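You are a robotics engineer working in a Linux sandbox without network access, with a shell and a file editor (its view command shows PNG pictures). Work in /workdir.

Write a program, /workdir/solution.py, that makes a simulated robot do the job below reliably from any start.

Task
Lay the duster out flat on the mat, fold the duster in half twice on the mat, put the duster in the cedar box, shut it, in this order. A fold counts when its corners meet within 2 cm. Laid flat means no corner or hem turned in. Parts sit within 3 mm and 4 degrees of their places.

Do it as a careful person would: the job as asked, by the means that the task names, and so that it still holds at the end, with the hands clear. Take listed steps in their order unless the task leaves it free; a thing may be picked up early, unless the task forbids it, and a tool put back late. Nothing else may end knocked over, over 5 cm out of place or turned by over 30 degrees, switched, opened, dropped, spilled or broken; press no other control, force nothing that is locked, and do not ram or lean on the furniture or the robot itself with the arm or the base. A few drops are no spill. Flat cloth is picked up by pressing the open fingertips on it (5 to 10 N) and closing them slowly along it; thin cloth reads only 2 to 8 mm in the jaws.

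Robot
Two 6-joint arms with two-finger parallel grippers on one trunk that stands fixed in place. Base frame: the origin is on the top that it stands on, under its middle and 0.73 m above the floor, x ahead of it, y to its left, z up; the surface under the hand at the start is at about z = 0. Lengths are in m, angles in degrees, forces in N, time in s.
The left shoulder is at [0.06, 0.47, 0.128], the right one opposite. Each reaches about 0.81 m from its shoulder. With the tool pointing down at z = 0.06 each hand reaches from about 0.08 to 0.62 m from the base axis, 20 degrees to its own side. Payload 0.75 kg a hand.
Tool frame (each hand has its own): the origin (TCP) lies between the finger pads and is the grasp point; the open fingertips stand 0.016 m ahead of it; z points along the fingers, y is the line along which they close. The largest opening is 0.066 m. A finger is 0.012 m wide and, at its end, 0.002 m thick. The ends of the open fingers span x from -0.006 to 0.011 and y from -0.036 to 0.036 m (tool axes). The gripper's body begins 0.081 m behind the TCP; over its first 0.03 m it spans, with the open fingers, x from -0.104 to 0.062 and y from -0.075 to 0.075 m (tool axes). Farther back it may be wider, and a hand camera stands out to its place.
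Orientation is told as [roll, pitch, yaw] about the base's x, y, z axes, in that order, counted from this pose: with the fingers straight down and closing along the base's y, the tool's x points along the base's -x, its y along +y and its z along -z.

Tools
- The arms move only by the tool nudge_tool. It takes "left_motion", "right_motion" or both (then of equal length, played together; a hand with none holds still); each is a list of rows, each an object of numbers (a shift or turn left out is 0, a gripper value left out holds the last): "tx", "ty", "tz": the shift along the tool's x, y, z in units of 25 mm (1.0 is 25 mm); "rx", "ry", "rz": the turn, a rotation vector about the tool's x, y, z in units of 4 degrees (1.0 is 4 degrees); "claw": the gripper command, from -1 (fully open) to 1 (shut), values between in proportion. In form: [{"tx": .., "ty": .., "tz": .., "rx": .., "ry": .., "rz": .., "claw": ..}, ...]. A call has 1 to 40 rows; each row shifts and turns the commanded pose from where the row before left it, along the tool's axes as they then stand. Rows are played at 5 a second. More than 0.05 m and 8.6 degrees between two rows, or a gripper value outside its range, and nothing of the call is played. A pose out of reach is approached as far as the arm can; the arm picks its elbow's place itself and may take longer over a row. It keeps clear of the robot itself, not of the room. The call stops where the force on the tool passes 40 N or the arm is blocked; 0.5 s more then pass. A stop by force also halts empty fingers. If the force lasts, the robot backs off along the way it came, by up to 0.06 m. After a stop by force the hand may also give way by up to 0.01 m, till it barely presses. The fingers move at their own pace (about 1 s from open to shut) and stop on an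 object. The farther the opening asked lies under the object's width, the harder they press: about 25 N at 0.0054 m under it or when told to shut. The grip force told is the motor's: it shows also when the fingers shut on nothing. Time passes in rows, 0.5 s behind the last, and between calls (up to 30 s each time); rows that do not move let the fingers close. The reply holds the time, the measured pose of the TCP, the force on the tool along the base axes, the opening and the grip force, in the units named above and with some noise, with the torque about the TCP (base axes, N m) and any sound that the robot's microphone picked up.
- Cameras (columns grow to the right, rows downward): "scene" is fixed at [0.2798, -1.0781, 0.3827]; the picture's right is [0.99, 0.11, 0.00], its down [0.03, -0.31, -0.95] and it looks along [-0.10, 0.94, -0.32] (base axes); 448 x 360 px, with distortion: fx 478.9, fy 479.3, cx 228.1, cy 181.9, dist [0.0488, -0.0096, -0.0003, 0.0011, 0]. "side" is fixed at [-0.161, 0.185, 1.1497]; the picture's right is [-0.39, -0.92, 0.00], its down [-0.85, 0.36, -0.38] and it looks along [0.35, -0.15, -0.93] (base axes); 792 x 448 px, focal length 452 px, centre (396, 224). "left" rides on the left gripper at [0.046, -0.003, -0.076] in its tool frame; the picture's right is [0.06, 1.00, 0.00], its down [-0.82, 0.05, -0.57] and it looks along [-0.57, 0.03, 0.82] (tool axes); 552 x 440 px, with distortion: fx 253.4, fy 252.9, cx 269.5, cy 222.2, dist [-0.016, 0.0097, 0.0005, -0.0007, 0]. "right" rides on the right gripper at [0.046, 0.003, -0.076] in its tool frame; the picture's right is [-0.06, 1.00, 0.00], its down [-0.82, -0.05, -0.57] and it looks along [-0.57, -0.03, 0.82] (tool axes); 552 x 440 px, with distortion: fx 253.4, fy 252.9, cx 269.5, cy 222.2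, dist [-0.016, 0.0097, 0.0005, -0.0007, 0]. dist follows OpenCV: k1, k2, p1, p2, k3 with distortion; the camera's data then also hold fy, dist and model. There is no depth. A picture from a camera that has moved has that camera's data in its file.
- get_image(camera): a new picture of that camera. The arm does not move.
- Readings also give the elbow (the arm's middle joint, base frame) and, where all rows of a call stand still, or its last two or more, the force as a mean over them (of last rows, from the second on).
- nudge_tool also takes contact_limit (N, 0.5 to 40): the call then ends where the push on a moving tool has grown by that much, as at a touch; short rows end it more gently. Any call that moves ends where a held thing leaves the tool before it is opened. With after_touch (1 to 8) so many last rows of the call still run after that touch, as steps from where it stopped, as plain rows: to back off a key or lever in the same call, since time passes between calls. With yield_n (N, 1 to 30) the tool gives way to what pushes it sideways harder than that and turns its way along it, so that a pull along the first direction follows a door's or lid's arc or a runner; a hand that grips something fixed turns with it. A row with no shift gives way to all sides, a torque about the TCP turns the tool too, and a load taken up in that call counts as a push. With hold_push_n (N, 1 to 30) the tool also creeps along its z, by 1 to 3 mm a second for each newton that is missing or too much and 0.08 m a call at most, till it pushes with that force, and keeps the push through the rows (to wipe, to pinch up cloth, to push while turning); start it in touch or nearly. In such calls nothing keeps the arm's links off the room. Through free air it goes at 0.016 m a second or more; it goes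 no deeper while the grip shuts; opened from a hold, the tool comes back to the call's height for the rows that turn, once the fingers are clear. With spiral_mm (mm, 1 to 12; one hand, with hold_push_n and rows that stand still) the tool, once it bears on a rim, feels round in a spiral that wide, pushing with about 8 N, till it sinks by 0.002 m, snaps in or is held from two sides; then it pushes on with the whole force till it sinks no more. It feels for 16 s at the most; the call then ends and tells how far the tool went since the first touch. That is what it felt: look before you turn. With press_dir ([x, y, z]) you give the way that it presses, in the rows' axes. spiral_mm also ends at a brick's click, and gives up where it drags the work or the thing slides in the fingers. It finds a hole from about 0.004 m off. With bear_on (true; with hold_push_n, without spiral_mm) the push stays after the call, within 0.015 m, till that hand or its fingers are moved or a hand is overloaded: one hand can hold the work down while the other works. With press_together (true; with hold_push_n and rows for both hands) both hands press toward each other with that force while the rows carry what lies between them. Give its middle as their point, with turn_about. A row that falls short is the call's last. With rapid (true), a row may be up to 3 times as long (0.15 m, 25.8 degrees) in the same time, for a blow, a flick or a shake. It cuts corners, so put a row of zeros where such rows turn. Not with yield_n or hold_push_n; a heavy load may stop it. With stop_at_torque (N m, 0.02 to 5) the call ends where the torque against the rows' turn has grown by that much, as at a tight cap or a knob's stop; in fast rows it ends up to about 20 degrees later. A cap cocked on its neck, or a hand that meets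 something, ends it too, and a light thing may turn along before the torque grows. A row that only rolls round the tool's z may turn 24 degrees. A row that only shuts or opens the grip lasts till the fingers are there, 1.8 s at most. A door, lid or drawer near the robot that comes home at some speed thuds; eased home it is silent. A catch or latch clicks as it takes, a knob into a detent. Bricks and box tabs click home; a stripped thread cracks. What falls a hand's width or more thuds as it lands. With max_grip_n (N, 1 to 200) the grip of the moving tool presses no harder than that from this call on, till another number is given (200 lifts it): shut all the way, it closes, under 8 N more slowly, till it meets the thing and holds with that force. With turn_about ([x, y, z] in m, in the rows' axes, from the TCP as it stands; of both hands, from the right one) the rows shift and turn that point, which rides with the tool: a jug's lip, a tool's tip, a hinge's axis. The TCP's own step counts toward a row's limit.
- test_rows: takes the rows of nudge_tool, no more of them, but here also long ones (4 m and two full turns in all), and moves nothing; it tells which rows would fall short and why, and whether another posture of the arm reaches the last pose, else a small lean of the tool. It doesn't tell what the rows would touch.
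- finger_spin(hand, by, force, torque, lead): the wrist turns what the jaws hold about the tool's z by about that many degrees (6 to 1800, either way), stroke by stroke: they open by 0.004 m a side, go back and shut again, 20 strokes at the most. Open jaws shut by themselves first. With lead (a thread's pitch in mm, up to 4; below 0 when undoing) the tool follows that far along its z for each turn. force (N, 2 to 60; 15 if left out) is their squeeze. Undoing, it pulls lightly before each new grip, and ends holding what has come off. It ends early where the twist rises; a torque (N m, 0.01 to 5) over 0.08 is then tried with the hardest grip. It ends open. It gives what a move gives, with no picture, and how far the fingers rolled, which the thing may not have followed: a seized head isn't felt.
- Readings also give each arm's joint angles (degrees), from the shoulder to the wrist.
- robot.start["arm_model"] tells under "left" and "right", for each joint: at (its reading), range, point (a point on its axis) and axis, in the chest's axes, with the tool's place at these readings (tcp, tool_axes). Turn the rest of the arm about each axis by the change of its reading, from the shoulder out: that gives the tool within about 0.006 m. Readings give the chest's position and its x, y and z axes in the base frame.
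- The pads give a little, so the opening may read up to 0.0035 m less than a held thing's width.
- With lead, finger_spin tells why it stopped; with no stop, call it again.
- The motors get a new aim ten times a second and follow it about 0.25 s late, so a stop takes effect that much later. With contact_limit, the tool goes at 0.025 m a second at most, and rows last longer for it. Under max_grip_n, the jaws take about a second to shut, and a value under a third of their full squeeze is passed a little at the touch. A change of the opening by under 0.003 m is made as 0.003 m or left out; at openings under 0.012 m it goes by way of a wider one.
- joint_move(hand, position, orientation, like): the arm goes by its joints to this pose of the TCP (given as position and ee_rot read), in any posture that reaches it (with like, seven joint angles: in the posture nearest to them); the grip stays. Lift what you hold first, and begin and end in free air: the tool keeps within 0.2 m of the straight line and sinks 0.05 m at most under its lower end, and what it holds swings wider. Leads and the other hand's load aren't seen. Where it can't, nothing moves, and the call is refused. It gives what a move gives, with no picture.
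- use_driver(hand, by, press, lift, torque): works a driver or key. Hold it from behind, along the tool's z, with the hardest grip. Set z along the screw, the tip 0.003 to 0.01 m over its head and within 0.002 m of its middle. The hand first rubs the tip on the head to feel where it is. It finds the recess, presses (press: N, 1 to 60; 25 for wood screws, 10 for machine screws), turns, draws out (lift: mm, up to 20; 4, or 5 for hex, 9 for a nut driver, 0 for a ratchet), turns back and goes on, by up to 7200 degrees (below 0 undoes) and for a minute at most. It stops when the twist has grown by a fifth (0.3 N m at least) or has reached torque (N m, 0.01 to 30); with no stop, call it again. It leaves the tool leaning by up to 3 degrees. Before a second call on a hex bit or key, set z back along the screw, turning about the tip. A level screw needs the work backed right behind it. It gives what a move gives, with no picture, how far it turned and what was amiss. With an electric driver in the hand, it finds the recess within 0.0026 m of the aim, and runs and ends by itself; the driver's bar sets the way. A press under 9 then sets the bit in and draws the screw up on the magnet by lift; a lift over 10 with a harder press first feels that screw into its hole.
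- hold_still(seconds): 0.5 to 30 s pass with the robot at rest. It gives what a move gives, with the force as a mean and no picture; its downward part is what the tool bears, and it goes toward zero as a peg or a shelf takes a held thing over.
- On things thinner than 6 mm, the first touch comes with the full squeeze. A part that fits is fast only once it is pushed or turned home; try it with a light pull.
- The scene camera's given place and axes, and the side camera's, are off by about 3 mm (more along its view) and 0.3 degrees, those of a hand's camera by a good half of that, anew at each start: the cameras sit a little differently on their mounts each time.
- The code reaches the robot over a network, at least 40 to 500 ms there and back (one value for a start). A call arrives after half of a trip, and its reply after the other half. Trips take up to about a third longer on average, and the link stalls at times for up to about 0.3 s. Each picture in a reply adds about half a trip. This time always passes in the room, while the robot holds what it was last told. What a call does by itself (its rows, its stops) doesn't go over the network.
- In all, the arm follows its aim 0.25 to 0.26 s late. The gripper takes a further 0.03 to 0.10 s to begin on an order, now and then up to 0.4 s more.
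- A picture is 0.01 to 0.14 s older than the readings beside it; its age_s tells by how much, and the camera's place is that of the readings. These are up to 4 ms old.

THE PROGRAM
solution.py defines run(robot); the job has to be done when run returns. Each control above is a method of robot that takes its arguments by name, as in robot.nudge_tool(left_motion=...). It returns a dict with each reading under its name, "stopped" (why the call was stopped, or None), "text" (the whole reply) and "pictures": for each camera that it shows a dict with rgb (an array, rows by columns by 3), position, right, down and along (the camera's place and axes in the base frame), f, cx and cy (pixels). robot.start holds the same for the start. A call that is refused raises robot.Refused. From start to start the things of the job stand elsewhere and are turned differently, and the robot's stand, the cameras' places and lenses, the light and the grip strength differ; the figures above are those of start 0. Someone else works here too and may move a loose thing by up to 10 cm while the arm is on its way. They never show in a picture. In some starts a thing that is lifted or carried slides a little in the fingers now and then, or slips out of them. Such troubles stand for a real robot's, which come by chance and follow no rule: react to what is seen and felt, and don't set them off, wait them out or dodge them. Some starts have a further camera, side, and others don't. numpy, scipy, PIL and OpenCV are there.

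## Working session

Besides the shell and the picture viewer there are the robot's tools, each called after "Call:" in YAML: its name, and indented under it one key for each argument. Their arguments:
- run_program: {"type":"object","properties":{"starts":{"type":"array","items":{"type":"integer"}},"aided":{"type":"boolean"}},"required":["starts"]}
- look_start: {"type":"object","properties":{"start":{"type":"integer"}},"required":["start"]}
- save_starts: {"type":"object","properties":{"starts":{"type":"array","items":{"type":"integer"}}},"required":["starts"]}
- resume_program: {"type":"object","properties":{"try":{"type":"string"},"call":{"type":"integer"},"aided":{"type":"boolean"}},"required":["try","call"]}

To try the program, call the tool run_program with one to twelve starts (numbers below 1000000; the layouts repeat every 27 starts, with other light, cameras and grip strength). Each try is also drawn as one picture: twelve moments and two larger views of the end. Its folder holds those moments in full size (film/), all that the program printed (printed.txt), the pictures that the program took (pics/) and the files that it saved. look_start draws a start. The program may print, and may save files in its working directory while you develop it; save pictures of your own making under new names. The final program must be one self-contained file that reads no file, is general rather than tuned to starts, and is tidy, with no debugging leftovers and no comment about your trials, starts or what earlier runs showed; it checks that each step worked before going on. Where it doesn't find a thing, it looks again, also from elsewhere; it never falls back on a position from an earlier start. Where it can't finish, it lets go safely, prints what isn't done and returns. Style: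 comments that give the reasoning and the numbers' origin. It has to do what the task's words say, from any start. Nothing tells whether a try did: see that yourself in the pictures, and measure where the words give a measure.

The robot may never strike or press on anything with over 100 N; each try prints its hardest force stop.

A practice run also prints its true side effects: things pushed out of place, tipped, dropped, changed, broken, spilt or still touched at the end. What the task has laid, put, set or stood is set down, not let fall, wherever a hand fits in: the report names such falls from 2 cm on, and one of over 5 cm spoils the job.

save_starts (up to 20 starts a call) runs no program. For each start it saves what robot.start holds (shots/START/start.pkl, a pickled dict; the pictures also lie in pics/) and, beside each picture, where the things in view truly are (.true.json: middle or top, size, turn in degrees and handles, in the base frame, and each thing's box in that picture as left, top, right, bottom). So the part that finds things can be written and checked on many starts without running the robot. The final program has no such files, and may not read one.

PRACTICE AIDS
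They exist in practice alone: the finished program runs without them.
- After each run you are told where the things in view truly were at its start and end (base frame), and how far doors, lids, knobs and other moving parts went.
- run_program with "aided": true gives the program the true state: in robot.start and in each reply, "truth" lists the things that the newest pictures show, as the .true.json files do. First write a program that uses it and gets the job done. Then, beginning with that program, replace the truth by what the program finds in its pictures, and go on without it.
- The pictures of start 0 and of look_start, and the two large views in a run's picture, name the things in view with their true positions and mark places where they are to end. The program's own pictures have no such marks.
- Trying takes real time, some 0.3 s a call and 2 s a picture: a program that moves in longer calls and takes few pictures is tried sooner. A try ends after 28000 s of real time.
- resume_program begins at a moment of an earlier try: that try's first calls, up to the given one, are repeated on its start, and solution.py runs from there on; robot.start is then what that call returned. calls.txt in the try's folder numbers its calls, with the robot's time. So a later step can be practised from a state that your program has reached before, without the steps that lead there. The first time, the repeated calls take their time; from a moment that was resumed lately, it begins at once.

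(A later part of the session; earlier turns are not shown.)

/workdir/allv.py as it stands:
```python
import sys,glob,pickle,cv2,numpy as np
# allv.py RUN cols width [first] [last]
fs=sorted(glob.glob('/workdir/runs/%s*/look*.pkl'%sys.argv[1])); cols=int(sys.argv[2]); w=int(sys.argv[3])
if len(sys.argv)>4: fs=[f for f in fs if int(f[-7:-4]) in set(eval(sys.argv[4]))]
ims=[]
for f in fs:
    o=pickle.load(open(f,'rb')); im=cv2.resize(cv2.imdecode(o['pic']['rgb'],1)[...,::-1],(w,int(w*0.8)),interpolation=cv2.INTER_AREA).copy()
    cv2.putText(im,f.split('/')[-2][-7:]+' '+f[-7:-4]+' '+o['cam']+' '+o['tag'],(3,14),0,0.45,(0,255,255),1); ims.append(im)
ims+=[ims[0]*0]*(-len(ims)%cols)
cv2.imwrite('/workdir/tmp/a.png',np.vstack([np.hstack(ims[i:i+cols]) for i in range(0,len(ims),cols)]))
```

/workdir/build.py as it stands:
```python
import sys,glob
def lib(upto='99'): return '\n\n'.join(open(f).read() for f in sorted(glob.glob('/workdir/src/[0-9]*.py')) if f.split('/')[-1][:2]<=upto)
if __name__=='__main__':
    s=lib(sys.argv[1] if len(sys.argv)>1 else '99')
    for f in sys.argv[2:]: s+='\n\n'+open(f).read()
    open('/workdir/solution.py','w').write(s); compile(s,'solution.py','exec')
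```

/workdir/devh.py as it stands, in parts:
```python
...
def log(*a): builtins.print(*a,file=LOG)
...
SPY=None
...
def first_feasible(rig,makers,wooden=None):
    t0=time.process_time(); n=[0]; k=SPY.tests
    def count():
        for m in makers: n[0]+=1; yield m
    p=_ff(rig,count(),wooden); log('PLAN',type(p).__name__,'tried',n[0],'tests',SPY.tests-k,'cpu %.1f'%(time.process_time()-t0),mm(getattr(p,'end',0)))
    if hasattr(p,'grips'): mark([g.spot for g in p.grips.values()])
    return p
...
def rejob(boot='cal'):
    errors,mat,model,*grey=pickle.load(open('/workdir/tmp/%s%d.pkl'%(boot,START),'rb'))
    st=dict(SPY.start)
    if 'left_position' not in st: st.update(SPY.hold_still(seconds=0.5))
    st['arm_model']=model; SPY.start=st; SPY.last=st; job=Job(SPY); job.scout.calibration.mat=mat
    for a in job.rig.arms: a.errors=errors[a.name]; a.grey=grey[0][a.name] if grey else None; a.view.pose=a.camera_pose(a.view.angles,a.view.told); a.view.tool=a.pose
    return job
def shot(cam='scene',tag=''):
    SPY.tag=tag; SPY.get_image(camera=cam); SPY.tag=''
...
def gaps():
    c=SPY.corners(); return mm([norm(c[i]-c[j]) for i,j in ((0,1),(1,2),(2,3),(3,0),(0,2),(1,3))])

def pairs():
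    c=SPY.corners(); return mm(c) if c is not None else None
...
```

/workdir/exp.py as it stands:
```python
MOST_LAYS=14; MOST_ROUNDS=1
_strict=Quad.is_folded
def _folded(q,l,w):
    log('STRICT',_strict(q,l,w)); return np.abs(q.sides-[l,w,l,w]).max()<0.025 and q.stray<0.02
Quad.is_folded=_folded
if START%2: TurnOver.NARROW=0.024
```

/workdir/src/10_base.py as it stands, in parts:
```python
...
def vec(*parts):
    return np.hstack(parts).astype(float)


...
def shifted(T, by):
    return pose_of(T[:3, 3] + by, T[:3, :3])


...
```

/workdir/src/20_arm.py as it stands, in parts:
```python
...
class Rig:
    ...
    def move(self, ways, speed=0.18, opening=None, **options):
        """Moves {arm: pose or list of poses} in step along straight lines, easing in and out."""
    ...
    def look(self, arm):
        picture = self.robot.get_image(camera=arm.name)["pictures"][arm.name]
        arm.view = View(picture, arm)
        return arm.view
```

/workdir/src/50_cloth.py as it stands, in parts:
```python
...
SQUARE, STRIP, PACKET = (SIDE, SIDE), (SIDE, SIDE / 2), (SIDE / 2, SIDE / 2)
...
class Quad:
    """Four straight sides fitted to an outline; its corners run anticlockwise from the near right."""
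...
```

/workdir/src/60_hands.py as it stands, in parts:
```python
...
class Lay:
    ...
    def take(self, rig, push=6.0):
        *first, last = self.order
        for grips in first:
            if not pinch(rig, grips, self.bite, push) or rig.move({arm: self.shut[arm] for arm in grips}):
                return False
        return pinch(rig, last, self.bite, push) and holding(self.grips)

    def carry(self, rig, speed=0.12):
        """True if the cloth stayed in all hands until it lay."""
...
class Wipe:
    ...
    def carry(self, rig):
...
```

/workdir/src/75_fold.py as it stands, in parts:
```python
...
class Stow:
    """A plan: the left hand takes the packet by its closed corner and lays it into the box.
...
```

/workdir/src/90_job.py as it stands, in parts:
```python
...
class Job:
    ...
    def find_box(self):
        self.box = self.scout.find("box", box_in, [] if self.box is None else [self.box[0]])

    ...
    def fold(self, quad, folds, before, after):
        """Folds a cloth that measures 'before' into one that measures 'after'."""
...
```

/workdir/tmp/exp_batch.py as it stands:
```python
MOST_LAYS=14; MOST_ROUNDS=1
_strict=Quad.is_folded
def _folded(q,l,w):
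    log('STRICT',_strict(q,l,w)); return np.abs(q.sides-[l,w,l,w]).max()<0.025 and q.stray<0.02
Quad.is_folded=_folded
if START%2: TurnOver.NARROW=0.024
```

```bash
cd /workdir && cat src/90_job.py devh.py
```

```text
# ---------------------------------------------------------------- the job

MOST_LAYS = 40          # in all; a duster that behaves needs four or five
MOST_ROUNDS = 5         # of laying out, folding and stowing


class Job:
    STEPS = ("lay the duster out flat", "fold it once", "fold it again", "put it in the box", "shut the box")

    def __init__(self, robot):
        self.rig = Rig(robot)
        self.scout = Scout(self.rig)
        self.chance = np.random.default_rng(0)
        self.done = 0                       # how many of the steps hold
        self.lays = 0
        self.last_seen = self.box = None
        self.hem_laid = 0.0                 # the bearing of the hem that was laid last
        self.brushed = []                   # where corners have been brushed since the last lay

    @property
    def place(self):
        """The flat duster's middle: as near as the mast allows, and wholly on the mat."""
        return self.scout.on_mat(0.06, -0.015)

    def lowest(self, place):
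        return LID_ON_BOX + 0.016 if self.scout.wooden(place) else 0.015

    def let_go(self):
        let_go(self.rig, self.rig.arms, self.lowest)

    def look(self, radius=0.19, height=0.003):
        outline = self.scout.duster(self.last_seen, radius, height)
        self.last_seen = outline.middle
        return outline

    def find_box(self):
        self.box = self.scout.find("box", box_in, [] if self.box is None else [self.box[0]])

    def within_box(self, places):
        """How far these places lie inside the box's walls."""
        middle, yaw = self.box
        return BOX_INNER / 2 - np.abs((places - middle) @ spin("z", yaw)[:2, :2]).max(-1)

    def shift_onto_mat(self, quad):
        """The shift that puts all corners 6 mm inside the mat's edge; zero if they are on it."""
        corners, room = self.scout.from_mat(quad.corners), MAT_SIZE / 2
        if np.abs(corners).max() < room - 0.002:
            return vec(0, 0)
        shift = np.minimum(room - 0.008 - corners.max(0), 0) + np.maximum(0.008 - room - corners.min(0), 0)
        return self.scout.calibration.mat[:2, :2] @ shift

    # ------------------------------------------------------------ laying out

    def fetches(self, outline):
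        """Plans that bring the cloth back to the mat from the box or from its board."""
        self.find_box()
        places, depth = outline.chart.places[outline.mask], outline.depth[outline.mask]
        # The open fingers need 35 mm to the walls, on either side of them.
        free = np.abs(self.within_box(places) + 0.004) > 0.04
        spot = places[np.argmax(np.minimum(depth, 0.03) + 0.03 * free)]
        floor = BOX_FLOOR if self.scout.wooden(spot) else 0.0
        for turn in (0, 90):
            yield from one_handed(self.rig.left, spot, heading(self.box[1] + turn), self.place, floor)

    def ways_to_spread(self, outline, history):
        """The next moves, best first, as (kind, plans).

        Hung by a corner, the heap shows the corner across from it.  Hung by those two, it shows a
        whole hem.  Hung by a hem, it opens; each further hem takes out what the last one left.
        """
        rig, lays = self.rig, [None] + [kind for kind in history if kind not in ("missed", "slide", "brush")]
        last, place = lays[-1], self.place + vec(0, self.chance.uniform(-0.005, 0.005))
        stuck = lays[-3:] == ["hem"] * 3 and outline.openness < 0.8
        deep = last == "hem" and outline.openness < 0.62
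        # A corner that neither brushing nor a further lay has opened is curled under the cloth.
        flip = [kind for kind, _ in itertools.groupby(history) if kind != "missed"][-3:] == ["brush", "hem", "brush"]
        if (last in ("ends", "hem") or outline.openness > 0.7) and not stuck:
            hems = []
            for doubt, first, end in outline.hems():
                way = bearing(outline.rim[end] - outline.rim[first])
                if last == "ends":
                    # That lay leaves a triangle: its far side is a bend, its left side a single hem.
                    doubt += 9 * (abs(wrap(way - 90)) < 20) - 3 * (abs(wrap(way + 135)) < 30)
                elif last in ("hem", "flip"):
                    # The hem that was just laid keeps what its pinches have caught.
                    doubt += 1.5 * (abs(wrap(way - self.hem_laid)) < 45)
                hems.append((doubt, first, end))
            for rank, (doubt, first, end) in enumerate(sorted(hems)):
                if doubt < 4.5:
                    # With the best hem out of reach, the cloth goes where both hands reach all of it.
                    goal = place + min(rank, 1) * vec(0.05, 0.065)
                    yield "flip" if flip else "hem", lays_by_a_hem(rig, outline, goal, first, end, flip, deep)
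        if last == "corner" or (last != "ends" and outline.openness > 0.45):
            yield "ends", lays_by_both_ends(rig, outline, place)
        yield "corner", lays_by_a_corner(rig, outline, place)

    def ways_to_finish(self, quad, history):
        """The moves for a cloth that lies open but for a corner, or flat but over the mat's edge."""
        if quad.is_flat() and history[-3:] != ["slide"] * 3:
            yield "slide", slides(self.rig, quad, self.shift_onto_mat(quad))
        for index in np.argsort(-quad.blunt):
            corner = quad.corners[index]
            if quad.is_open() and quad.blunt[index] > 0.008 and all(norm(corner - done) > 0.05 for done in self.brushed):
                self.brushed.append(corner)
                yield "brush", brushes(self.rig, quad, index)

    def next_move(self, quad, history):
        outline = quad.outline
        self.scout.rest()
        if self.scout.wooden(outline.chart.places[outline.mask]).mean() < 0.5:
            moves = itertools.chain(self.ways_to_finish(quad, history), self.ways_to_spread(outline, history))
            if history[-2:] == ["missed"] * 2:
                moves = [("corner", lays_from_anywhere(self.rig, outline, self.place, self.chance))]
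            for kind, makers in moves:
                plan = first_feasible(self.rig, makers, self.scout.wooden)
                if plan:
                    return kind, plan
        plan = first_feasible(self.rig, self.fetches(outline))
        if plan is None:
            raise Trouble("no hand can take hold of the duster where it lies")
        return "fetch", plan

    def make_move(self, kind, plan):
        """Tells what became of the move: its kind, 'missed' or 'lost'."""
        if kind in ("slide", "brush"):
            plan.carry(self.rig)
            return kind
        if not plan.take(self.rig):
            return "missed"
        self.last_seen, self.brushed = self.place, []
        # A hem is laid briskly, so that the far corners keep trailing.
        if not plan.carry(self.rig, 0.4 if kind in ("hem", "flip") else 0.22):
            return "lost"
        if kind in ("hem", "flip"):
            self.hem_laid = 90 * np.sign(plan.end[0] - plan.start[0])
            smooth_and_let_go(self.rig, plan.turned, plan.bite)
        return kind

    def lay_out(self):
        history = []
        while True:
            quad = Quad(self.look())
            if quad.is_flat() and not self.shift_onto_mat(quad).any():
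                quad = self.scout.inspect(quad)
                if quad.is_flat() and not self.shift_onto_mat(quad).any():
                    return quad
            if self.lays == MOST_LAYS:
                raise Trouble("the duster will not lie flat")
            self.lays += 1
            move = self.next_move(quad, history)
            try:
                history.append(self.make_move(*move))
            except Trouble:
                history.append("missed")
            self.let_go()

    # ------------------------------------------------------------ folding and stowing

    def attempt(self, plan):
        """True if the hands got hold of the cloth and kept it to the end."""
        try:
            return plan.take(self.rig) and plan.carry(self.rig)
        except Trouble:
            return False

    def fold(self, quad, folds, before, after):
        """Folds a cloth that measures 'before' into one that measures 'after'."""
        for _ in range(3):
            self.scout.rest()
            plan = first_feasible(self.rig, folds(self.rig, quad, self.place), self.scout.wooden)
            if plan is None:
                raise Trouble("the hands cannot fold the duster where it lies")
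            if self.attempt(plan):
                self.last_seen = self.place + vec(-0.03 * (after == PACKET), 0.035)
            self.let_go()
            quad = Quad(self.look(0.17, 0.005))
            if quad.is_folded(*after) and norm(self.shift_onto_mat(quad)) < 0.02:
                return quad
            if not quad.is_folded(*before):
                break
        raise Trouble("the fold's corners do not meet")

    def stow(self, packet):
        for _ in range(3):
            self.find_box()
            plan = first_feasible(self.rig, (lambda: Stow(self.rig.left, packet, self.box, side) for side in (90, -90)))
            if plan is None:
                raise Trouble("the hand cannot take the folded duster where it lies")
            if self.attempt(plan):
                return self.check_stowed()
            self.let_go()
            packet = Quad(self.look(0.12, 0.005))
            if not packet.is_folded(*PACKET) or self.scout.wooden(packet.middle):
                break
        raise Trouble("the folded duster was not carried to the box")

    def check_stowed(self):
        self.find_box()
        self.last_seen = self.box[0]
        outline = Outline(self.box[0], BOX_FLOOR + 0.006, self.scout.wooden)
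        outline.add(self.rig.left.view)
        if outline.mask is None or self.within_box(outline.close().rim).min() < -0.004:
            raise Trouble("the duster is not wholly in the box")
        if not Quad(outline).is_folded(*PACKET):
            raise Trouble("the duster came unfolded in the box")

    def fold_into_box(self):
        """A step that fails has spoiled the ones before it, so they are done again."""
        for rounds_left in reversed(range(MOST_ROUNDS)):
            try:
                self.done = 0
                quad = self.lay_out()
                self.done = 1
                quad = self.fold(quad, first_folds, SQUARE, STRIP)
                self.done = 2
                quad = self.fold(quad, second_folds, STRIP, PACKET)
                self.done = 3
                self.stow(quad)
                self.done = 4
                return
            except Trouble as trouble:
                if not rounds_left or self.lays == MOST_LAYS:
                    raise
                print(f"Starting over: {trouble}.")
                self.let_go()

    # ------------------------------------------------------------ shutting

    def lid_seen(self, view):
        """The lid's middle, its yaw, and the height of its upper face: on the board or on the box."""
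        for height in (LID_ON_BOARD, LID_ON_BOX):
            found = lid_in(view, height)
            if found and abs(found[2]) < 0.02:
                return found[0], found[1], height + found[2]
        return None

    def shut(self):
        guesses = []
        for _ in range(6):
            middle, yaw, height = self.scout.find("lid", self.lid_seen, guesses)
            on_box = height > (LID_ON_BOARD + LID_ON_BOX) / 2
            # A lid whose plug has not entered stands 3 mm or more too high.
            if on_box and height < LID_ON_BOX + 0.002 and norm(middle - self.box[0]) < 0.006:
                self.done = 5
                return
            level = max(height, LID_ON_BOX) if on_box else LID_ON_BOARD
            plan = first_feasible(self.rig, (lambda: Shut(self.rig.left, (middle, yaw), level, self.box, hand_yaw)
                                             for hand_yaw in (-45, -70, -20, 0, -90)))
            if plan is None:
                raise Trouble("the hand cannot take the lid where it lies")
            plan.carry(self.rig)
            guesses = [self.box[0], middle]
        raise Trouble("the lid does not go home")

    def withdraw(self):
        self.let_go()
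        self.scout.rest()


def run(robot):
    job = Job(robot)
    try:
        job.scout.calibrate()
        job.fold_into_box()
        job.shut()
        print("Done: the duster is folded twice and lies in the shut box.")
    except Trouble as trouble:
        print(f"Gave up: {trouble}.  Not done: {'; '.join(Job.STEPS[job.done:])}.")
    try:
        job.withdraw()
    except Trouble as trouble:
        print(f"The hands could not be drawn back: {trouble}.")
import os, pickle, builtins, time, traceback
np.set_printoptions(precision=4,suppress=True,linewidth=200,legacy='1.25')
LOG=open('log.txt','a',buffering=1)
def log(*a): builtins.print(*a,file=LOG)
def print(*a): builtins.print(*a); log('PRINT',*a)
START=int(os.getcwd().split('start')[-1].split('_')[0])
mm=lambda x: np.round(np.asarray(x,float)*1000).astype(int).tolist()
class Spy:
    """wraps the robot: logs every call and keeps pictures"""
    def __init__(s,robot): s.r=robot; s.start=robot.start; s.Refused=robot.Refused; s.n=0; s.calls=0; s.truth={t['name']:t for t in robot.start.get('truth',[])}; s.last=robot.start; s.job=None; s.tag=''; s.outs=0; s.kind='start'; s.tests=0
    def __getattr__(s,name):
        def call(**kw):
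            r=getattr(s.r,name)(**kw); s.calls+=1
            for t in r.get('truth',[]): s.truth[t['name']]=t
            if name=='get_image':
                s.n+=1; pic=dict(r['pictures'][kw['camera']]); pic['rgb']=cv2.imencode('.png',pic['rgb'])[1]; j=s.job
                pickle.dump(dict(cam=kw['camera'],pic=pic,read={k:v for k,v in s.last.items() if k not in('pictures','truth')},truth=dict(s.truth),tag=s.tag,model=s.start['arm_model'],
                    errors={a.name:a.errors for a in j.rig.arms} if j else None,grey={a.name:a.grey for a in j.rig.arms} if j else None,mat=j.scout.calibration.mat if j else None),open('look%03d.pkl'%s.n,'wb'))
                log(' #%d look %d %s'%(s.calls,s.n,kw['camera']),s.tag)
            elif name=='test_rows':
                s.tests+=1
                if 'short' in r['text']: log(' #%d test'%s.calls,r['text'][:260].replace('\n',' | '))
            elif 'left_position' in r:
                s.last=r
                for h in('left','right'):
                    if h+'_motion' in kw or kw.get('hand')==h:
                        log(' #%d t%.1f'%(s.calls,r['t']),h[0],len(kw.get(h+'_motion',[])),r[h+'_position'],r[h+'_ee_rot'],'F',r.get(h+'_mean force',r[h+'_ft_force']),'w',r[h+'_width'],r[h+'_finger_force'],{k:v for k,v in kw.items() if 'motion' not in k} or '',('STOP '+r['stopped'][:110]) if r['stopped'] else '',[l[:150] for l in r['text'].split('\n') if 'short' in l or 'sound' in l or 'heard' in l] or '')
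            return r
        return call
    def mine(s,P):
        m=s.job.scout.calibration.mat
        return (np.asarray(P,float)-[0.158,-0.131,0])@(spin('z',wrap(bearing(m[:3,0]),90))).T+m[:3,3]
    def corners(s): return s.mine(s.truth['duster']['own_corners']) if 'duster' in s.truth else None
    def now(s): return 't%.0f #%d'%(s.last.get('t',0),s.calls)
SPY=None
def patch(owner,name):
    def deco(f):
        old=getattr(owner,name); setattr(owner,name,lambda *a,**k: f(old,*a,**k)); return f
    return deco
@patch(Outline,'add')
def _(old,o,view): o.__dict__.setdefault('looks',[]).append(SPY.n); return old(o,view)
@patch(Quad,'__init__')
def _(old,q,o):
    old(q,o); SPY.outs+=1; c=SPY.corners(); d=SPY.truth.get('duster',{})
    tr=''
    if c is not None: tr='true sides %s diag %s open %s top %s'%(mm([norm((c[i]-c[(i+1)%4])[:2]) for i in range(4)]),mm([norm((c[0]-c[2])[:2]),norm((c[1]-c[3])[:2])]),d['lies_open'],d['top_z'])+' z%s'%mm([c[np.linalg.norm(c[:,:2]-k,axis=1).argmin(),2] for k in q.corners])+(' GAPS %s %s'%(gaps(),mm(c)) if SPY.kind in('F1','F2','box') else '')
    log('QUAD',SPY.outs,SPY.kind,SPY.now(),'open %.2f'%o.openness,'mid',mm(q.middle),'sides',mm(q.sides),'diag',mm(q.diagonals),'blunt',mm(q.blunt),'tip',[int(o.angles(0.01)[(i+np.arange(-8,9))%len(o.rim)].min()) for i in np.linalg.norm(o.rim[:,None]-q.corners,axis=2).argmin(0)],'stray',mm(q.stray),tr)
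    pickle.dump(dict(rim=o.rim,truth=c,tag=SPY.kind,looks=list(o.looks),open=o.openness,height=o.height,quad=q.corners,duster=d,call=SPY.calls),open('out%03d.pkl'%SPY.outs,'wb'))
def mark(pts):
    if not SPY.outs: return
    f='out%03d.pkl'%SPY.outs; o=pickle.load(open(f,'rb')); o['marks']=pts; pickle.dump(o,open(f,'wb'))
@patch(Job,'next_move')
def _(old,job,q,*a):
    o=q.outline; log('HEMS',[(round(d,1),int(norm(o.rim[a]-o.rim[b])*1000),int(bearing(o.rim[b]-o.rim[a]))) for d,a,b in o.hems()[:4]])
    kind,plan=old(job,q,*a); SPY.kind=kind; return kind,plan
_ff=first_feasible
def first_feasible(rig,makers,wooden=None):
    t0=time.process_time(); n=[0]; k=SPY.tests
    def count():
        for m in makers: n[0]+=1; yield m
    p=_ff(rig,count(),wooden); log('PLAN',type(p).__name__,'tried',n[0],'tests',SPY.tests-k,'cpu %.1f'%(time.process_time()-t0),mm(getattr(p,'end',0)))
    if hasattr(p,'grips'): mark([g.spot for g in p.grips.values()])
    return p
@patch(Lay,'carry')
def _(old,p,rig,*a):
    ok=old(p,rig,*a); log('ACT',SPY.kind,ok,mm([a.width*10 for a in p.grips]),SPY.now())
    if not ok: SPY.kind+='-x'
    return ok
@patch(Lay,'take')
def _(old,p,rig,*a):
    ok=old(p,rig,*a)
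    if not ok: log('ACT',SPY.kind,'missed',mm([a.width*10 for a in p.grips]),SPY.now()); SPY.kind+='-m'
    return ok
@patch(Job,'make_move')
def _(old,job,*a):
    try: return old(job,*a)
    except Trouble as t: log('TROUBLE',t,SPY.now()); SPY.kind+='-t'; raise
@patch(Wipe,'carry')
def _(old,p,rig): old(p,rig); log('ACT',SPY.kind,SPY.now())
@patch(Job,'fold')
def _(old,job,q,folds,*a): SPY.kind='F1' if folds is first_folds else 'F2'; log('STEP',SPY.kind,SPY.now()); return old(job,q,folds,*a)
@patch(Job,'stow')
def _(old,job,q): SPY.kind='box'; log('STEP stow',SPY.now()); return old(job,q)
@patch(Job,'shut')
def _(old,job): log('STEP shut',SPY.now()); return old(job)
@patch(Stow,'take')
def _(old,p,rig):
    mark([p.run[1]]); ok=old(p,rig); log('ACT beak',ok,p.arm.width,mm(p.arm.tip-vec(p.run[1],0)),SPY.now()); return ok
@patch(Shut,'take')
def _(old,p,rig):
    h=old(p,rig); log('ACT knob',h is not None,p.arm.width,SPY.now()); return h
@patch(Scout,'find')
def _(old,s,name,*a):
    f=old(s,name,*a); t=SPY.truth.get('cedar '+name); log('FOUND',name,np.round(f[0]*1000,1),np.round(f[1:],4),(np.round(SPY.mine(t['centre'])*1000,1),t['yaw'],t['tilt']) if t else '',SPY.now()); return f
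@patch(Scout,'calibrate')
def _(old,s):
    old(s); c=s.calibration; log('CAL',[c.count(a) for a in s.rig.arms],mm(c.mat[:2,3]),round(bearing(c.mat[:3,0]),1),[a.grey for a in s.rig.arms],SPY.now())
    pickle.dump(({a.name:a.errors for a in s.rig.arms},c.mat,SPY.start['arm_model'],{a.name:a.grey for a in s.rig.arms}),open('/workdir/tmp/cal%d.pkl'%START,'wb'))
@patch(Job,'__init__')
def _(old,job,robot): old(job,robot); SPY.job=job
def TP(x,y,z,yaw,lean=0): return tip_pose(vec(x,y,z),attitude(yaw,lean))
def rejob(boot='cal'):
    errors,mat,model,*grey=pickle.load(open('/workdir/tmp/%s%d.pkl'%(boot,START),'rb'))
    st=dict(SPY.start)
    if 'left_position' not in st: st.update(SPY.hold_still(seconds=0.5))
    st['arm_model']=model; SPY.start=st; SPY.last=st; job=Job(SPY); job.scout.calibration.mat=mat
    for a in job.rig.arms: a.errors=errors[a.name]; a.grey=grey[0][a.name] if grey else None; a.view.pose=a.camera_pose(a.view.angles,a.view.told); a.view.tool=a.pose
    return job
def shot(cam='scene',tag=''):
    SPY.tag=tag; SPY.get_image(camera=cam); SPY.tag=''
_run=run
def main(): _run(SPY)
def run(robot):
    global SPY
    SPY=Spy(robot)
    try: main()
    except Exception: log('CRASH',traceback.format_exc())
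    log('END',SPY.now())
_pinch=pinch
def pinch(rig,grips,bite,push):
    fold=SPY.kind=='F1'; c0=SPY.corners()
    ok=_pinch(rig,grips,bite,push)
    if fold and c0 is not None:
        SPY.tag='pinched'; rig.look(rig.right); SPY.tag=''
        c=SPY.corners(); o=np.argsort(c0[:,0]+0.1*c0[:,1])
        log('PINCHED',[(mm((a.tip-vec(g.spot,0))*10),round(np.degrees(np.arcsin(a.pose[2,1])),1)) for a,g in grips.items()],[(a.width,SPY.last[a.name+'_finger_force']) for a in grips],'spots',mm([g.spot for g in grips.values()]),'corners',mm(c0[o,:2]),'moved',mm((c-c0)[o,:2]))
    return ok
@patch(Rig,'follow')
def _(old,rig,stages,**k):
    r=old(rig,stages,**k)
    if SPY.kind=='F1' and holding(rig.arms) and SPY.corners() is not None:
        shot(tag='held'); c=SPY.corners(); log('HELD',mm([a.tip for a in rig.arms]),[a.width for a in rig.arms],mm(c))
    return r

def gaps():
    c=SPY.corners(); return mm([norm(c[i]-c[j]) for i,j in ((0,1),(1,2),(2,3),(3,0),(0,2),(1,3))])

def pairs():
    c=SPY.corners(); return mm(c) if c is not None else None
@patch(TurnOver,'take')
def _(old,p,rig):
    ok=old(p,rig); shot('right','scooped'); log('ACT scoop',ok,[a.width for a in rig.arms],'tips',mm([a.tip for a in rig.arms]),'plan',mm([p.starts[a] for a in rig.arms]),pairs(),SPY.now()); return ok
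@patch(TurnOver,'corner_shift')
def _(old,p,view):
    r=old(p,view); log('ACT shift',mm(r),'target',mm(p.target),'tip',mm(SPY.job.rig.right.tip),pairs()); return r
@patch(TurnOver,'carry')
def _(old,p,rig):
    ok=old(p,rig); log('ACT turned',ok,SPY.now()); return ok
_mv=Rig.move
def _move(rig,ways,speed=0.18,*a,**k):
    r=_mv(rig,ways,speed,*a,**k)
    if SPY.kind=='F2' and speed==0.035 and LEGS: shot('right','leg'); log('LEG',mm(rig.left.tip),mm(rig.right.tip),pairs())
    return r
Rig.move=_move; LEGS=True
@patch(Brush,'carry')
def _(old,p,rig): old(p,rig); log('ACT',SPY.kind,SPY.now())
```

```bash
cd /workdir && sed -n 1,30p src/55_box.py && cat src/58_scout.py | sed -n 60,176p && grep -n "QUAD\|STEP\|ACT" runs/084_start43/log.txt | cut -c1-260 | tail -20
```

```text
# ---------------------------------------------------------------- seeing the box and its lid

# Measured on the parts.  Heights count from the bench; box and lid stand on a board 11 mm thick.
BOX_OUTER, BOX_INNER = 0.194, 0.180
BOX_FLOOR, BOX_RIM = 0.017, 0.059
LID_ON_BOARD, LID_ON_BOX = 0.022, 0.064     # the height of the lid's upper face
KNOB_HEIGHT, KNOB_WIDTH = 0.018, 0.0255


def log_colours(view, darkest=0.3):
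    """Log of red, green and blue; NaN where the black fingers are in the way."""
    brightest = view.rgb.max(2)
    black = grow(shrink(brightest < darkest * np.percentile(brightest, 80), 4), 7)
    return np.where(black[..., None], np.nan, np.log(view.rgb + 6)).astype(np.float32)


def colours_at(view, colours, places, height):
    return sample(colours, view.project(np.dstack([places, np.full(places.shape[:2], height)])))


def contrast(inner, outer):
    """How unlike two log colours are; hue counts more than brightness, which shadows change."""
    step = inner - outer
    return np.sqrt(step.mean(-1) ** 2 + 9 * (step[..., 0] - step[..., 1]) ** 2)


def edge_offsets(view, colours, places, normals, height, reach, strength_of=contrast, probes=(-0.001, 0.001)):
    """How far along each normal the strongest edge lies (NaN if none does), and which are in view."""
    offsets = np.arange(-reach, reach + 1e-6, 0.00025)
    strength = strength_of(*(colours_at(view, colours, places[:, None] + normals[:, None] * (offsets[:, None] + by),
        for arm in sorted(self.rig.arms, key=lambda arm: -side_of(arm) * arm.tip[1]):
            if norm(arm.tip - tip_of(resting_pose(arm))) > 0.03:
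                self.rig.travel({arm: resting_pose(arm)})

    def calibrate(self):
        def sight(arm, place, z, yaw, lean):
            view = self.look_from(arm, tip_pose(vec(place, z), attitude(yaw, lean)))
            return view is not None and self.calibration.add(view)

        if not any(sight(self.rig.right, vec(x, y), *rest) for x, y, *rest in SCAN):
            raise Trouble("the mat is not in sight")
        for arm in (self.rig.right, self.rig.left):
            for x, y, *rest in SIGHTS[arm.name]:
                if self.calibration.count(arm) < ENOUGH_SIGHTS:
                    sight(arm, self.calibration.mat[:2, 3] + (x, y), *rest)
            if self.calibration.count(arm) < 3:
                raise Trouble(f"the {arm.name} hand's camera does not make out the mat")
        self.balance_colours()

    def balance_colours(self):
        """The mat is grey, and so tells each camera's colour cast."""
        points = np.pad(Chart(self.on_mat(0, 0), 0.36, 0.01).places, ((0, 0), (0, 0), (0, 1)))
        for view in self.views:
            view.pose = view.arm.camera_pose(view.angles, view.told)
        for arm in self.rig.arms:
            colours = [sample(view.rgb, view.project(points))[sight_quality(points, view, view.pose, view.tool) > 0]
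                       for view in self.views if view.arm is arm]
            arm.grey = np.median(np.vstack(colours), axis=0) + 3

    def likely_places(self, vivid):
        """Where the pictures so far show most of the duster's colour, or of the wood's; then the rest."""
        chart = Chart((0.25, 0), 1.5, 0.01)
        points = np.dstack([chart.places, np.full(chart.places.shape[:2], 0.02)])
        left = (np.abs(chart.places[..., 0] - 0.24) < 0.24) & (np.abs(chart.places[..., 1]) < 0.6)
        for _ in range(8):
            seen = hits = 0
            for view in self.views:
                orange, bright = hues(view)
                shown = sight_quality(points, view, view.pose, view.tool) > 0
                seen = seen + shown
                hits = hits + shown * (chart.draw(view, (orange > ORANGE) & (bright == vivid), 0.02) > 0.5)
            promise = blur(hits / np.maximum(seen, 1) + 0.05 * (seen == 0), 5)
            place = chart.places[np.unravel_index(np.argmax(np.where(left, promise, -1)), left.shape)]
            left &= np.linalg.norm(chart.places - place, axis=2) > 0.1
            yield place

    def look_down(self, arm, place, height):
        """A picture from straight over a place, with the fingers leaning out of the way."""
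        for turn in (90, 60, 30):
            pose = tip_pose(UP * height, attitude(-turn * side_of(arm), -25))
            camera = pose @ inverse(arm.view.tool) @ arm.view.pose
            view = self.look_from(arm, shifted(pose, vec(place - camera[:2, 3], 0)))
            if view is not None:
                return view
        return None

    def find(self, name, seen_in, guesses):
        """What seen_in makes of a picture from straight over the thing."""
        for place in itertools.chain(guesses, self.likely_places(vivid=False)):
            for _ in range(3):
                view = self.look_down(self.rig.left, place, 0.17)
                found = view and seen_in(view)
                if not found:
                    break
                if norm(found[0] - place) < 0.025:
                    return found
                place = found[0]
        raise Trouble(f"the {name} is not in sight")

    def view_of(self, wanted):
        """A picture that shows as much of these points as one can, as steeply as it can."""
        wanted = wanted[::max(1, len(wanted) // 300)]
        middle = wanted.mean(0)[:2]
        arm = self.rig.left if self.from_mat(middle)[1] > 0.17 else self.rig.right
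        mount, now, options = inverse(arm.view.tool) @ arm.view.pose, arm.pose, []
        shifts = (-0.12, -0.06, 0, 0.06, 0.12)
        for yaw, lean, x, y, z in itertools.product((0, 45, 90), (-28, -10, 10), shifts, shifts, (0.17, 0.23, 0.3)):
            pose = tip_pose(vec(middle + (x, y), z), attitude(-yaw * side_of(arm), lean))
            quality = sight_quality(wanted, arm.view, pose @ mount, pose)
            effort = 0.1 * norm(pose[:3, 3] - now[:3, 3]) + 0.03 * norm(rotvec_of(pose[:3, :3].T @ now[:3, :3]))
            options.append(((quality > 0).mean() + 0.5 * quality.mean() - effort, pose))
        options = (pose for _, pose in sorted(options, key=lambda option: -option[0]) if arm.reaches(pose))
        for pose in itertools.islice(options, 12):
            view = self.look_from(arm, pose)
            if view is not None:
                return view
        return None

    def inspect(self, quad):
        """The quad once more, with each corner seen from straight above: a curled one hides at a slant."""
        outline = quad.outline
        for corner in quad.corners:
            near = np.linalg.norm(outline.chart.places - corner, axis=2) < 0.02
            view = self.view_of(outline.points[near]) if outline.quality[near].mean() < 0.96 else None
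            if view is not None:
                outline.add(view)
        if outline.mask is None:
            raise Trouble("the duster has gone from its place")
        return Quad(outline.close())

    def duster(self, guess=None, radius=0.19, height=0.003):
        """The duster's whole outline, traced at this height."""
        for place in itertools.chain([] if guess is None else [guess], self.likely_places(vivid=True)):
            outline = Outline(place, height, self.wooden)
            wanted = outline.points[np.linalg.norm(outline.chart.places - place, axis=2) < radius]
            for _ in range(5):
                view = self.view_of(wanted)
                if view is not None:
                    outline.add(view)
                if view is None or outline.mask is None:
                    break
                wanted = outline.unseen()
                if len(wanted) == 0:
                    break
            if outline.mask is not None:
                return outline.close()
        raise Trouble("the duster is not in sight")
29:QUAD 1 start t44 #39 open 0.33 mid [335, -455] sides [133, 168, 174, 188] diag [204, 260] blunt [35, 5, 25, 14] tip [170, 72, 158, 102] stray 28 true sides [76, 212, 187, 128] diag [258, 148] open 0.33 top 0.05 z[23, 20, 3, 2]
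43:ACT corner True [23] t76 #50
52:QUAD 2 corner t86 #61 open 0.50 mid [255, -212] sides [195, 287, 216, 212] diag [227, 387] blunt [34, 14, 13, 25] tip [170, 122, 116, 109] stray 34 true sides [163, 257, 232, 147] diag [365, 51] open 0.51 top 0.035 z[1, 11, 1, 1]
85:ACT ends True [23, 32] t118 #79
95:QUAD 3 ends t127 #88 open 0.53 mid [354, -140] sides [178, 359, 191, 214] diag [364, 298] blunt [62, 6, 31, 42] tip [169, 140, 145, 161] stray 49 true sides [217, 251, 238, 264] diag [356, 48] open 0.51 top 0.04 z[13, 15, 1, 1]
122:ACT hem True [27, 27] t183 #102
139:QUAD 4 hem t200 #117 open 1.03 mid [259, -86] sides [274, 271, 268, 274] diag [381, 388] blunt [4, 1, 1, 5] tip [125, 106, 95, 126] stray 4 true sides [272, 272, 272, 269] diag [386, 382] open 1.0 top 0.013 z[10, 10, 1, 1]
155:ACT slide t215 #125
166:QUAD 5 slide t225 #135 open 1.03 mid [208, -85] sides [272, 267, 273, 274] diag [381, 387] blunt [2, 1, 2, 4] tip [106, 105, 102, 129] stray 3 true sides [277, 271, 271, 269] diag [387, 383] open 1.0 top 0.013 z[10, 11, 1, 1]
177:QUAD 6 slide t235 #149 open 1.03 mid [208, -86] sides [270, 270, 275, 274] diag [382, 388] blunt [4, 2, 3, 5] tip [125, 95, 105, 117] stray 3 true sides [277, 271, 271, 269] diag [387, 383] open 1.0 top 0.013 z[10, 11, 1, 1]
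178:STEP F1 t235 #149
206:ACT F1 True [25, 25] t264 #164
218:QUAD 7 F1 t278 #174 open 0.53 mid [209, -113] sides [267, 142, 277, 139] diag [305, 307] blunt [3, 5, 2, 3] tip [106, 128, 105, 114] stray 3 true sides [2, 270, 10, 263] diag [269, 264] open 0.51 top 0.017 z[3, 12, 3, 1] GAPS [3, 270, 13, 263, 269, 264] [[
220:STEP F2 t278 #174
251:ACT scoop False [0.0021, 0.0331] tips [[267, -99, 45], [308, -106, 66]] plan [[310, -61], [316, -161]] [[71, -184, 3], [71, -182, 1], [345, -165, 7], [336, -170, 14]] t322 #200
260:QUAD 8 F2 t335 #207 open 0.43 mid [200, -111] sides [275, 126, 248, 140] diag [277, 309] blunt [5, 12, 47, 4] tip [117, 105, 130, 105] stray 39 true sides [2, 273, 16, 257] diag [272, 258] open 0.42 top 0.042 z[3, 8, 18, 1] GAPS [3, 273, 18, 258, 272, 259]
```

```bash
cd /workdir && sed -i '/NARROW/d' tmp/exp_batch.py && cat > tmp/exp_stowcyc.py <<'EOF'
WAYS={'A':Stow.WAY_IN,
 'B':((-0.17,0.26),(-0.19,0.20),(-0.16,0.14),(-0.11,0.10),(-0.06,0.065),(-0.02,0.04),(0.03,0.037),(0.085,0.04)),
 'C':((-0.17,0.26),(-0.17,0.22),(-0.13,0.17),(-0.08,0.12),(-0.03,0.075),(0.01,0.045),(0.05,0.04),(0.085,0.04))}
def stow_cycles(job,q,order):
    rig=job.rig; arm=rig.left; SPY.kind='box'
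    job.find_box()
    def plan_for(k):
        Stow.WAY_IN=WAYS[k]
        return first_feasible(rig,(lambda: Stow(arm,q,job.box,side) for side in (90,-90)))
    p=plan_for(order[0]); side=90 if np.allclose(p.R,Stow(arm,q,job.box,90).R) else -90
    if not p.take(rig): return
    for i,k in enumerate(order):
        Stow.WAY_IN=WAYS[k]; p=Stow(arm,q,job.box,side)
        way=p.way if i==0 else [shifted(arm.aim,vec(-0.03,-0.03,0.08)),shifted(p.way[3],vec(0.1,0.1,0)),p.way[3]]+p.way[4:]
        n=len(way)-len(WAYS[k])+1
        if i==len(order)-1:
            rig.move({arm:way[:n]},speed=0.12); p.way=way[n:]; p.carry(rig); job.find_box(); log('CYC',k,'released',gaps(),pairs()); break
        rig.move({arm:way[:n]},speed=0.12); shot('scene','hang'); log('HANG',gaps(),pairs())
        r=rig.move({arm:way[n:]},speed=0.1); shot('left','laid'); log('CYC',k,r,arm.width,gaps(),pairs())
EOF
cat tmp/exp_batch.py tmp/exp_stowcyc.py > exp.py; cat >> exp.py <<'EOF'
def main():
    job=rejob(); job.last_seen=vec(0.21,-0.11); SPY.kind='F1'
    q=Quad(job.look(0.17,0.005)); q=job.fold(q,second_folds,STRIP,PACKET)
    stow_cycles(job,q,'BACBACB')
EOF
python3 build.py 99 devh.py exp.py
```

```text
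(no output)
```

Call:
resume_program:
  try: "084_start43"
  call: 174
  aided: true

```text
start 43: the program ran to its end; ended at 433 s after 88 calls; force stops 0; side effects: none; picture: runs/085_start43/film.png
truly, at the start (base frame, m): duster middle [0.342, -0.458, 0.015], its own corners [[0.375, -0.571, 0.02], [0.308, -0.536, 0.023], [0.301, -0.324, 0.002], [0.433, -0.457, 0.003]], 33% lying open; mat top [0.158, -0.131, 0.0], turned 90.0 degrees; duster box top [0.288, 0.204, 0.017], turned -180.0 degrees; cedar lid middle [0.07, 0.223, 0.027], turned -177.0 degrees; cedar box middle [0.288, 0.204, 0.035], turned -90.0 degrees; cedar box job board middle [0.183, 0.204, 0.006], turned -90.0 degrees
truly, at the end (base frame, m): duster middle [0.3, 0.204, 0.024], its own corners [[0.223, 0.139, 0.023], [0.273, 0.116, 0.039], [0.245, 0.151, 0.022], [0.21, 0.184, 0.021]], 32% lying open; mat top [0.158, -0.131, 0.0], turned 90.0 degrees; duster box top [0.289, 0.205, 0.017], turned 180.0 degrees; cedar lid middle [0.07, 0.223, 0.027], turned -177.0 degrees; cedar box middle [0.289, 0.205, 0.035], turned -90.0 degrees; cedar box job board middle [0.183, 0.204, 0.006], turned -90.0 degrees
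```

```bash
cd /workdir; d=$(ls -d runs/* | tail -1); echo $d; grep -v "^ #" $d/log.txt | cut -c1-330
```

```text
runs/085_start43
QUAD 1 F1 t284 #8 open 0.52 mid [208, -113] sides [268, 137, 275, 137] diag [303, 306] blunt [4, 4, 2, 4] tip [116, 121, 110, 117] stray 3 true sides [2, 270, 10, 263] diag [269, 264] open 0.51 top 0.017 z[1, 12, 3, 1] GAPS [3, 270, 13, 263, 269, 264] [[77, -185, 3], [76, -183, 1], [346, -171, 3], [340, -179, 12]]
STEP F2 t284 #8
PLAN TurnOver tried 1 tests 1 cpu 0.2 0
LEG [290, -70, 29] [328, -81, 20] [[76, -184, 3], [75, -182, 1], [349, -174, 2], [342, -180, 11]]
LEG [290, -70, 30] [321, -76, 20] [[76, -184, 3], [75, -182, 1], [349, -168, 1], [344, -176, 10]]
LEG [289, -70, 30] [290, -144, 20] [[74, -183, 3], [74, -181, 1], [322, -184, 15], [308, -194, 37]]
LEG [289, -70, 31] [296, -152, 20] [[74, -183, 3], [74, -181, 1], [323, -189, 15], [317, -191, 40]]
ACT scoop True [0.0023, 0.0027] tips [[289, -70, 31], [312, -159, 10]] plan [[289, -65], [316, -160]] [[74, -183, 3], [74, -181, 1], [326, -169, 26], [311, -191, 33]] t324 #33
ACT shift [-5, 22] target [123, -183] tip [149, -142, 45] [[119, -164, 2], [118, -162, 1], [141, -154, 62], [142, -180, 49]]
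ACT turned True t337 #40
QUAD 2 F2 t347 #47 open 0.27 mid [174, -92] sides [138, 145, 136, 133] diag [199, 190] blunt [5, 3, 9, 2] tip [113, 105, 126, 114] stray 7 true sides [0, 9, 7, 3] diag [9, 3] open 0.27 top 0.02 z[3, 9, 9, 9] GAPS [2, 12, 8, 3, 11, 5] [[114, -168, 3], [114, -168, 1], [116, -159, 9], [116, -166, 5]]
STRICT True
FOUND box [292.7 200.3] [-0.5005] (array([293. , 200.3,  35. ]), -90.0, 0) t349 #50
PLAN Stow tried 1 tests 1 cpu 0.1 0
ACT beak True 0.0034 [-10, -8, 10] t362 #57
HANG [4, 36, 20, 29, 35, 33] [[200, 68, 81], [203, 65, 82], [175, 61, 105], [172, 72, 89]]
CYC B None 0.003 [25, 35, 22, 29, 20, 52] [[235, 134, 21], [256, 120, 21], [243, 152, 25], [224, 160, 18]]
HANG [23, 39, 27, 40, 33, 54] [[201, 77, 85], [209, 55, 87], [179, 67, 108], [163, 83, 94]]
CYC A None 0.003 [29, 43, 27, 47, 27, 70] [[245, 117, 24], [271, 111, 36], [245, 144, 25], [222, 157, 18]]
HANG [25, 41, 30, 45, 38, 59] [[202, 80, 84], [210, 56, 87], [177, 66, 109], [158, 84, 94]]
CYC C None 0.003 [48, 55, 32, 47, 26, 87] [[235, 130, 18], [277, 111, 32], [243, 154, 24], [219, 174, 18]]
HANG [48, 36, 38, 45, 39, 69] [[198, 85, 83], [201, 38, 92], [179, 62, 108], [155, 89, 95]]
CYC B None 0.003 [70, 72, 32, 46, 25, 103] [[228, 139, 18], [287, 111, 43], [240, 161, 20], [217, 183, 21]]
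HANG [49, 38, 47, 44, 37, 76] [[196, 84, 83], [204, 37, 93], [186, 64, 112], [155, 95, 96]]
CYC A None 0.003 [65, 56, 47, 49, 24, 101] [[230, 128, 18], [287, 111, 45], [249, 144, 21], [213, 174, 18]]
HANG [45, 39, 49, 45, 39, 81] [[179, 69, 80], [205, 35, 94], [172, 47, 111], [139, 82, 97]]
CYC C None 0.003 [74, 71, 50, 58, 23, 119] [[225, 138, 22], [291, 111, 44], [241, 155, 21], [210, 194, 18]]
FOUND box [293.6 201.9] [-0.5275] (array([294. , 201.3,  35. ]), -90.0, 0) t433 #88
CYC B released [57, 48, 48, 47, 25, 94] [[227, 136, 23], [277, 112, 39], [250, 148, 22], [215, 181, 21]]
END t433 #88
```

```bash
cd /workdir && grep -n "look" runs/085_start43/log.txt | tail -22; python3 allv.py 085_start43 3 1590 "range(11,20)"
```

```text
6: #8 look 4 right 
25: #25 look 5 right leg
28: #27 look 6 right leg
31: #29 look 7 right leg
34: #31 look 8 right leg
37: #33 look 9 right scooped
41: #35 look 10 right 
61: #47 look 11 right 
65: #50 look 12 left 
76: #59 look 13 scene hang
79: #61 look 14 left laid
82: #63 look 15 scene hang
85: #65 look 16 left laid
88: #67 look 17 scene hang
91: #69 look 18 left laid
94: #71 look 19 scene hang
97: #73 look 20 left laid
100: #75 look 21 scene hang
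103: #77 look 22 left laid
106: #79 look 23 scene hang
109: #81 look 24 left laid
116: #88 look 25 left 
```

View /workdir/tmp/a.png

```text
read_image /workdir/tmp/a.png failed: ret.returncode=1, ret.stderr=b'convert: the picture is 4770x3816 pixels; each side may be at most 4096\n'
```

```bash
cd /workdir && cat allv.py; python3 allv.py 085_start43 3 530 "range(11,20)"
```

```text
import sys,glob,pickle,cv2,numpy as np
# allv.py RUN cols width [first] [last]
fs=sorted(glob.glob('/workdir/runs/%s*/look*.pkl'%sys.argv[1])); cols=int(sys.argv[2]); w=int(sys.argv[3])
if len(sys.argv)>4: fs=[f for f in fs if int(f[-7:-4]) in set(eval(sys.argv[4]))]
ims=[]
for f in fs:
    o=pickle.load(open(f,'rb')); im=cv2.resize(cv2.imdecode(o['pic']['rgb'],1)[...,::-1],(w,int(w*0.8)),interpolation=cv2.INTER_AREA).copy()
    cv2.putText(im,f.split('/')[-2][-7:]+' '+f[-7:-4]+' '+o['cam']+' '+o['tag'],(3,14),0,0.45,(0,255,255),1); ims.append(im)
ims+=[ims[0]*0]*(-len(ims)%cols)
cv2.imwrite('/workdir/tmp/a.png',np.vstack([np.hstack(ims[i:i+cols]) for i in range(0,len(ims),cols)]))
```

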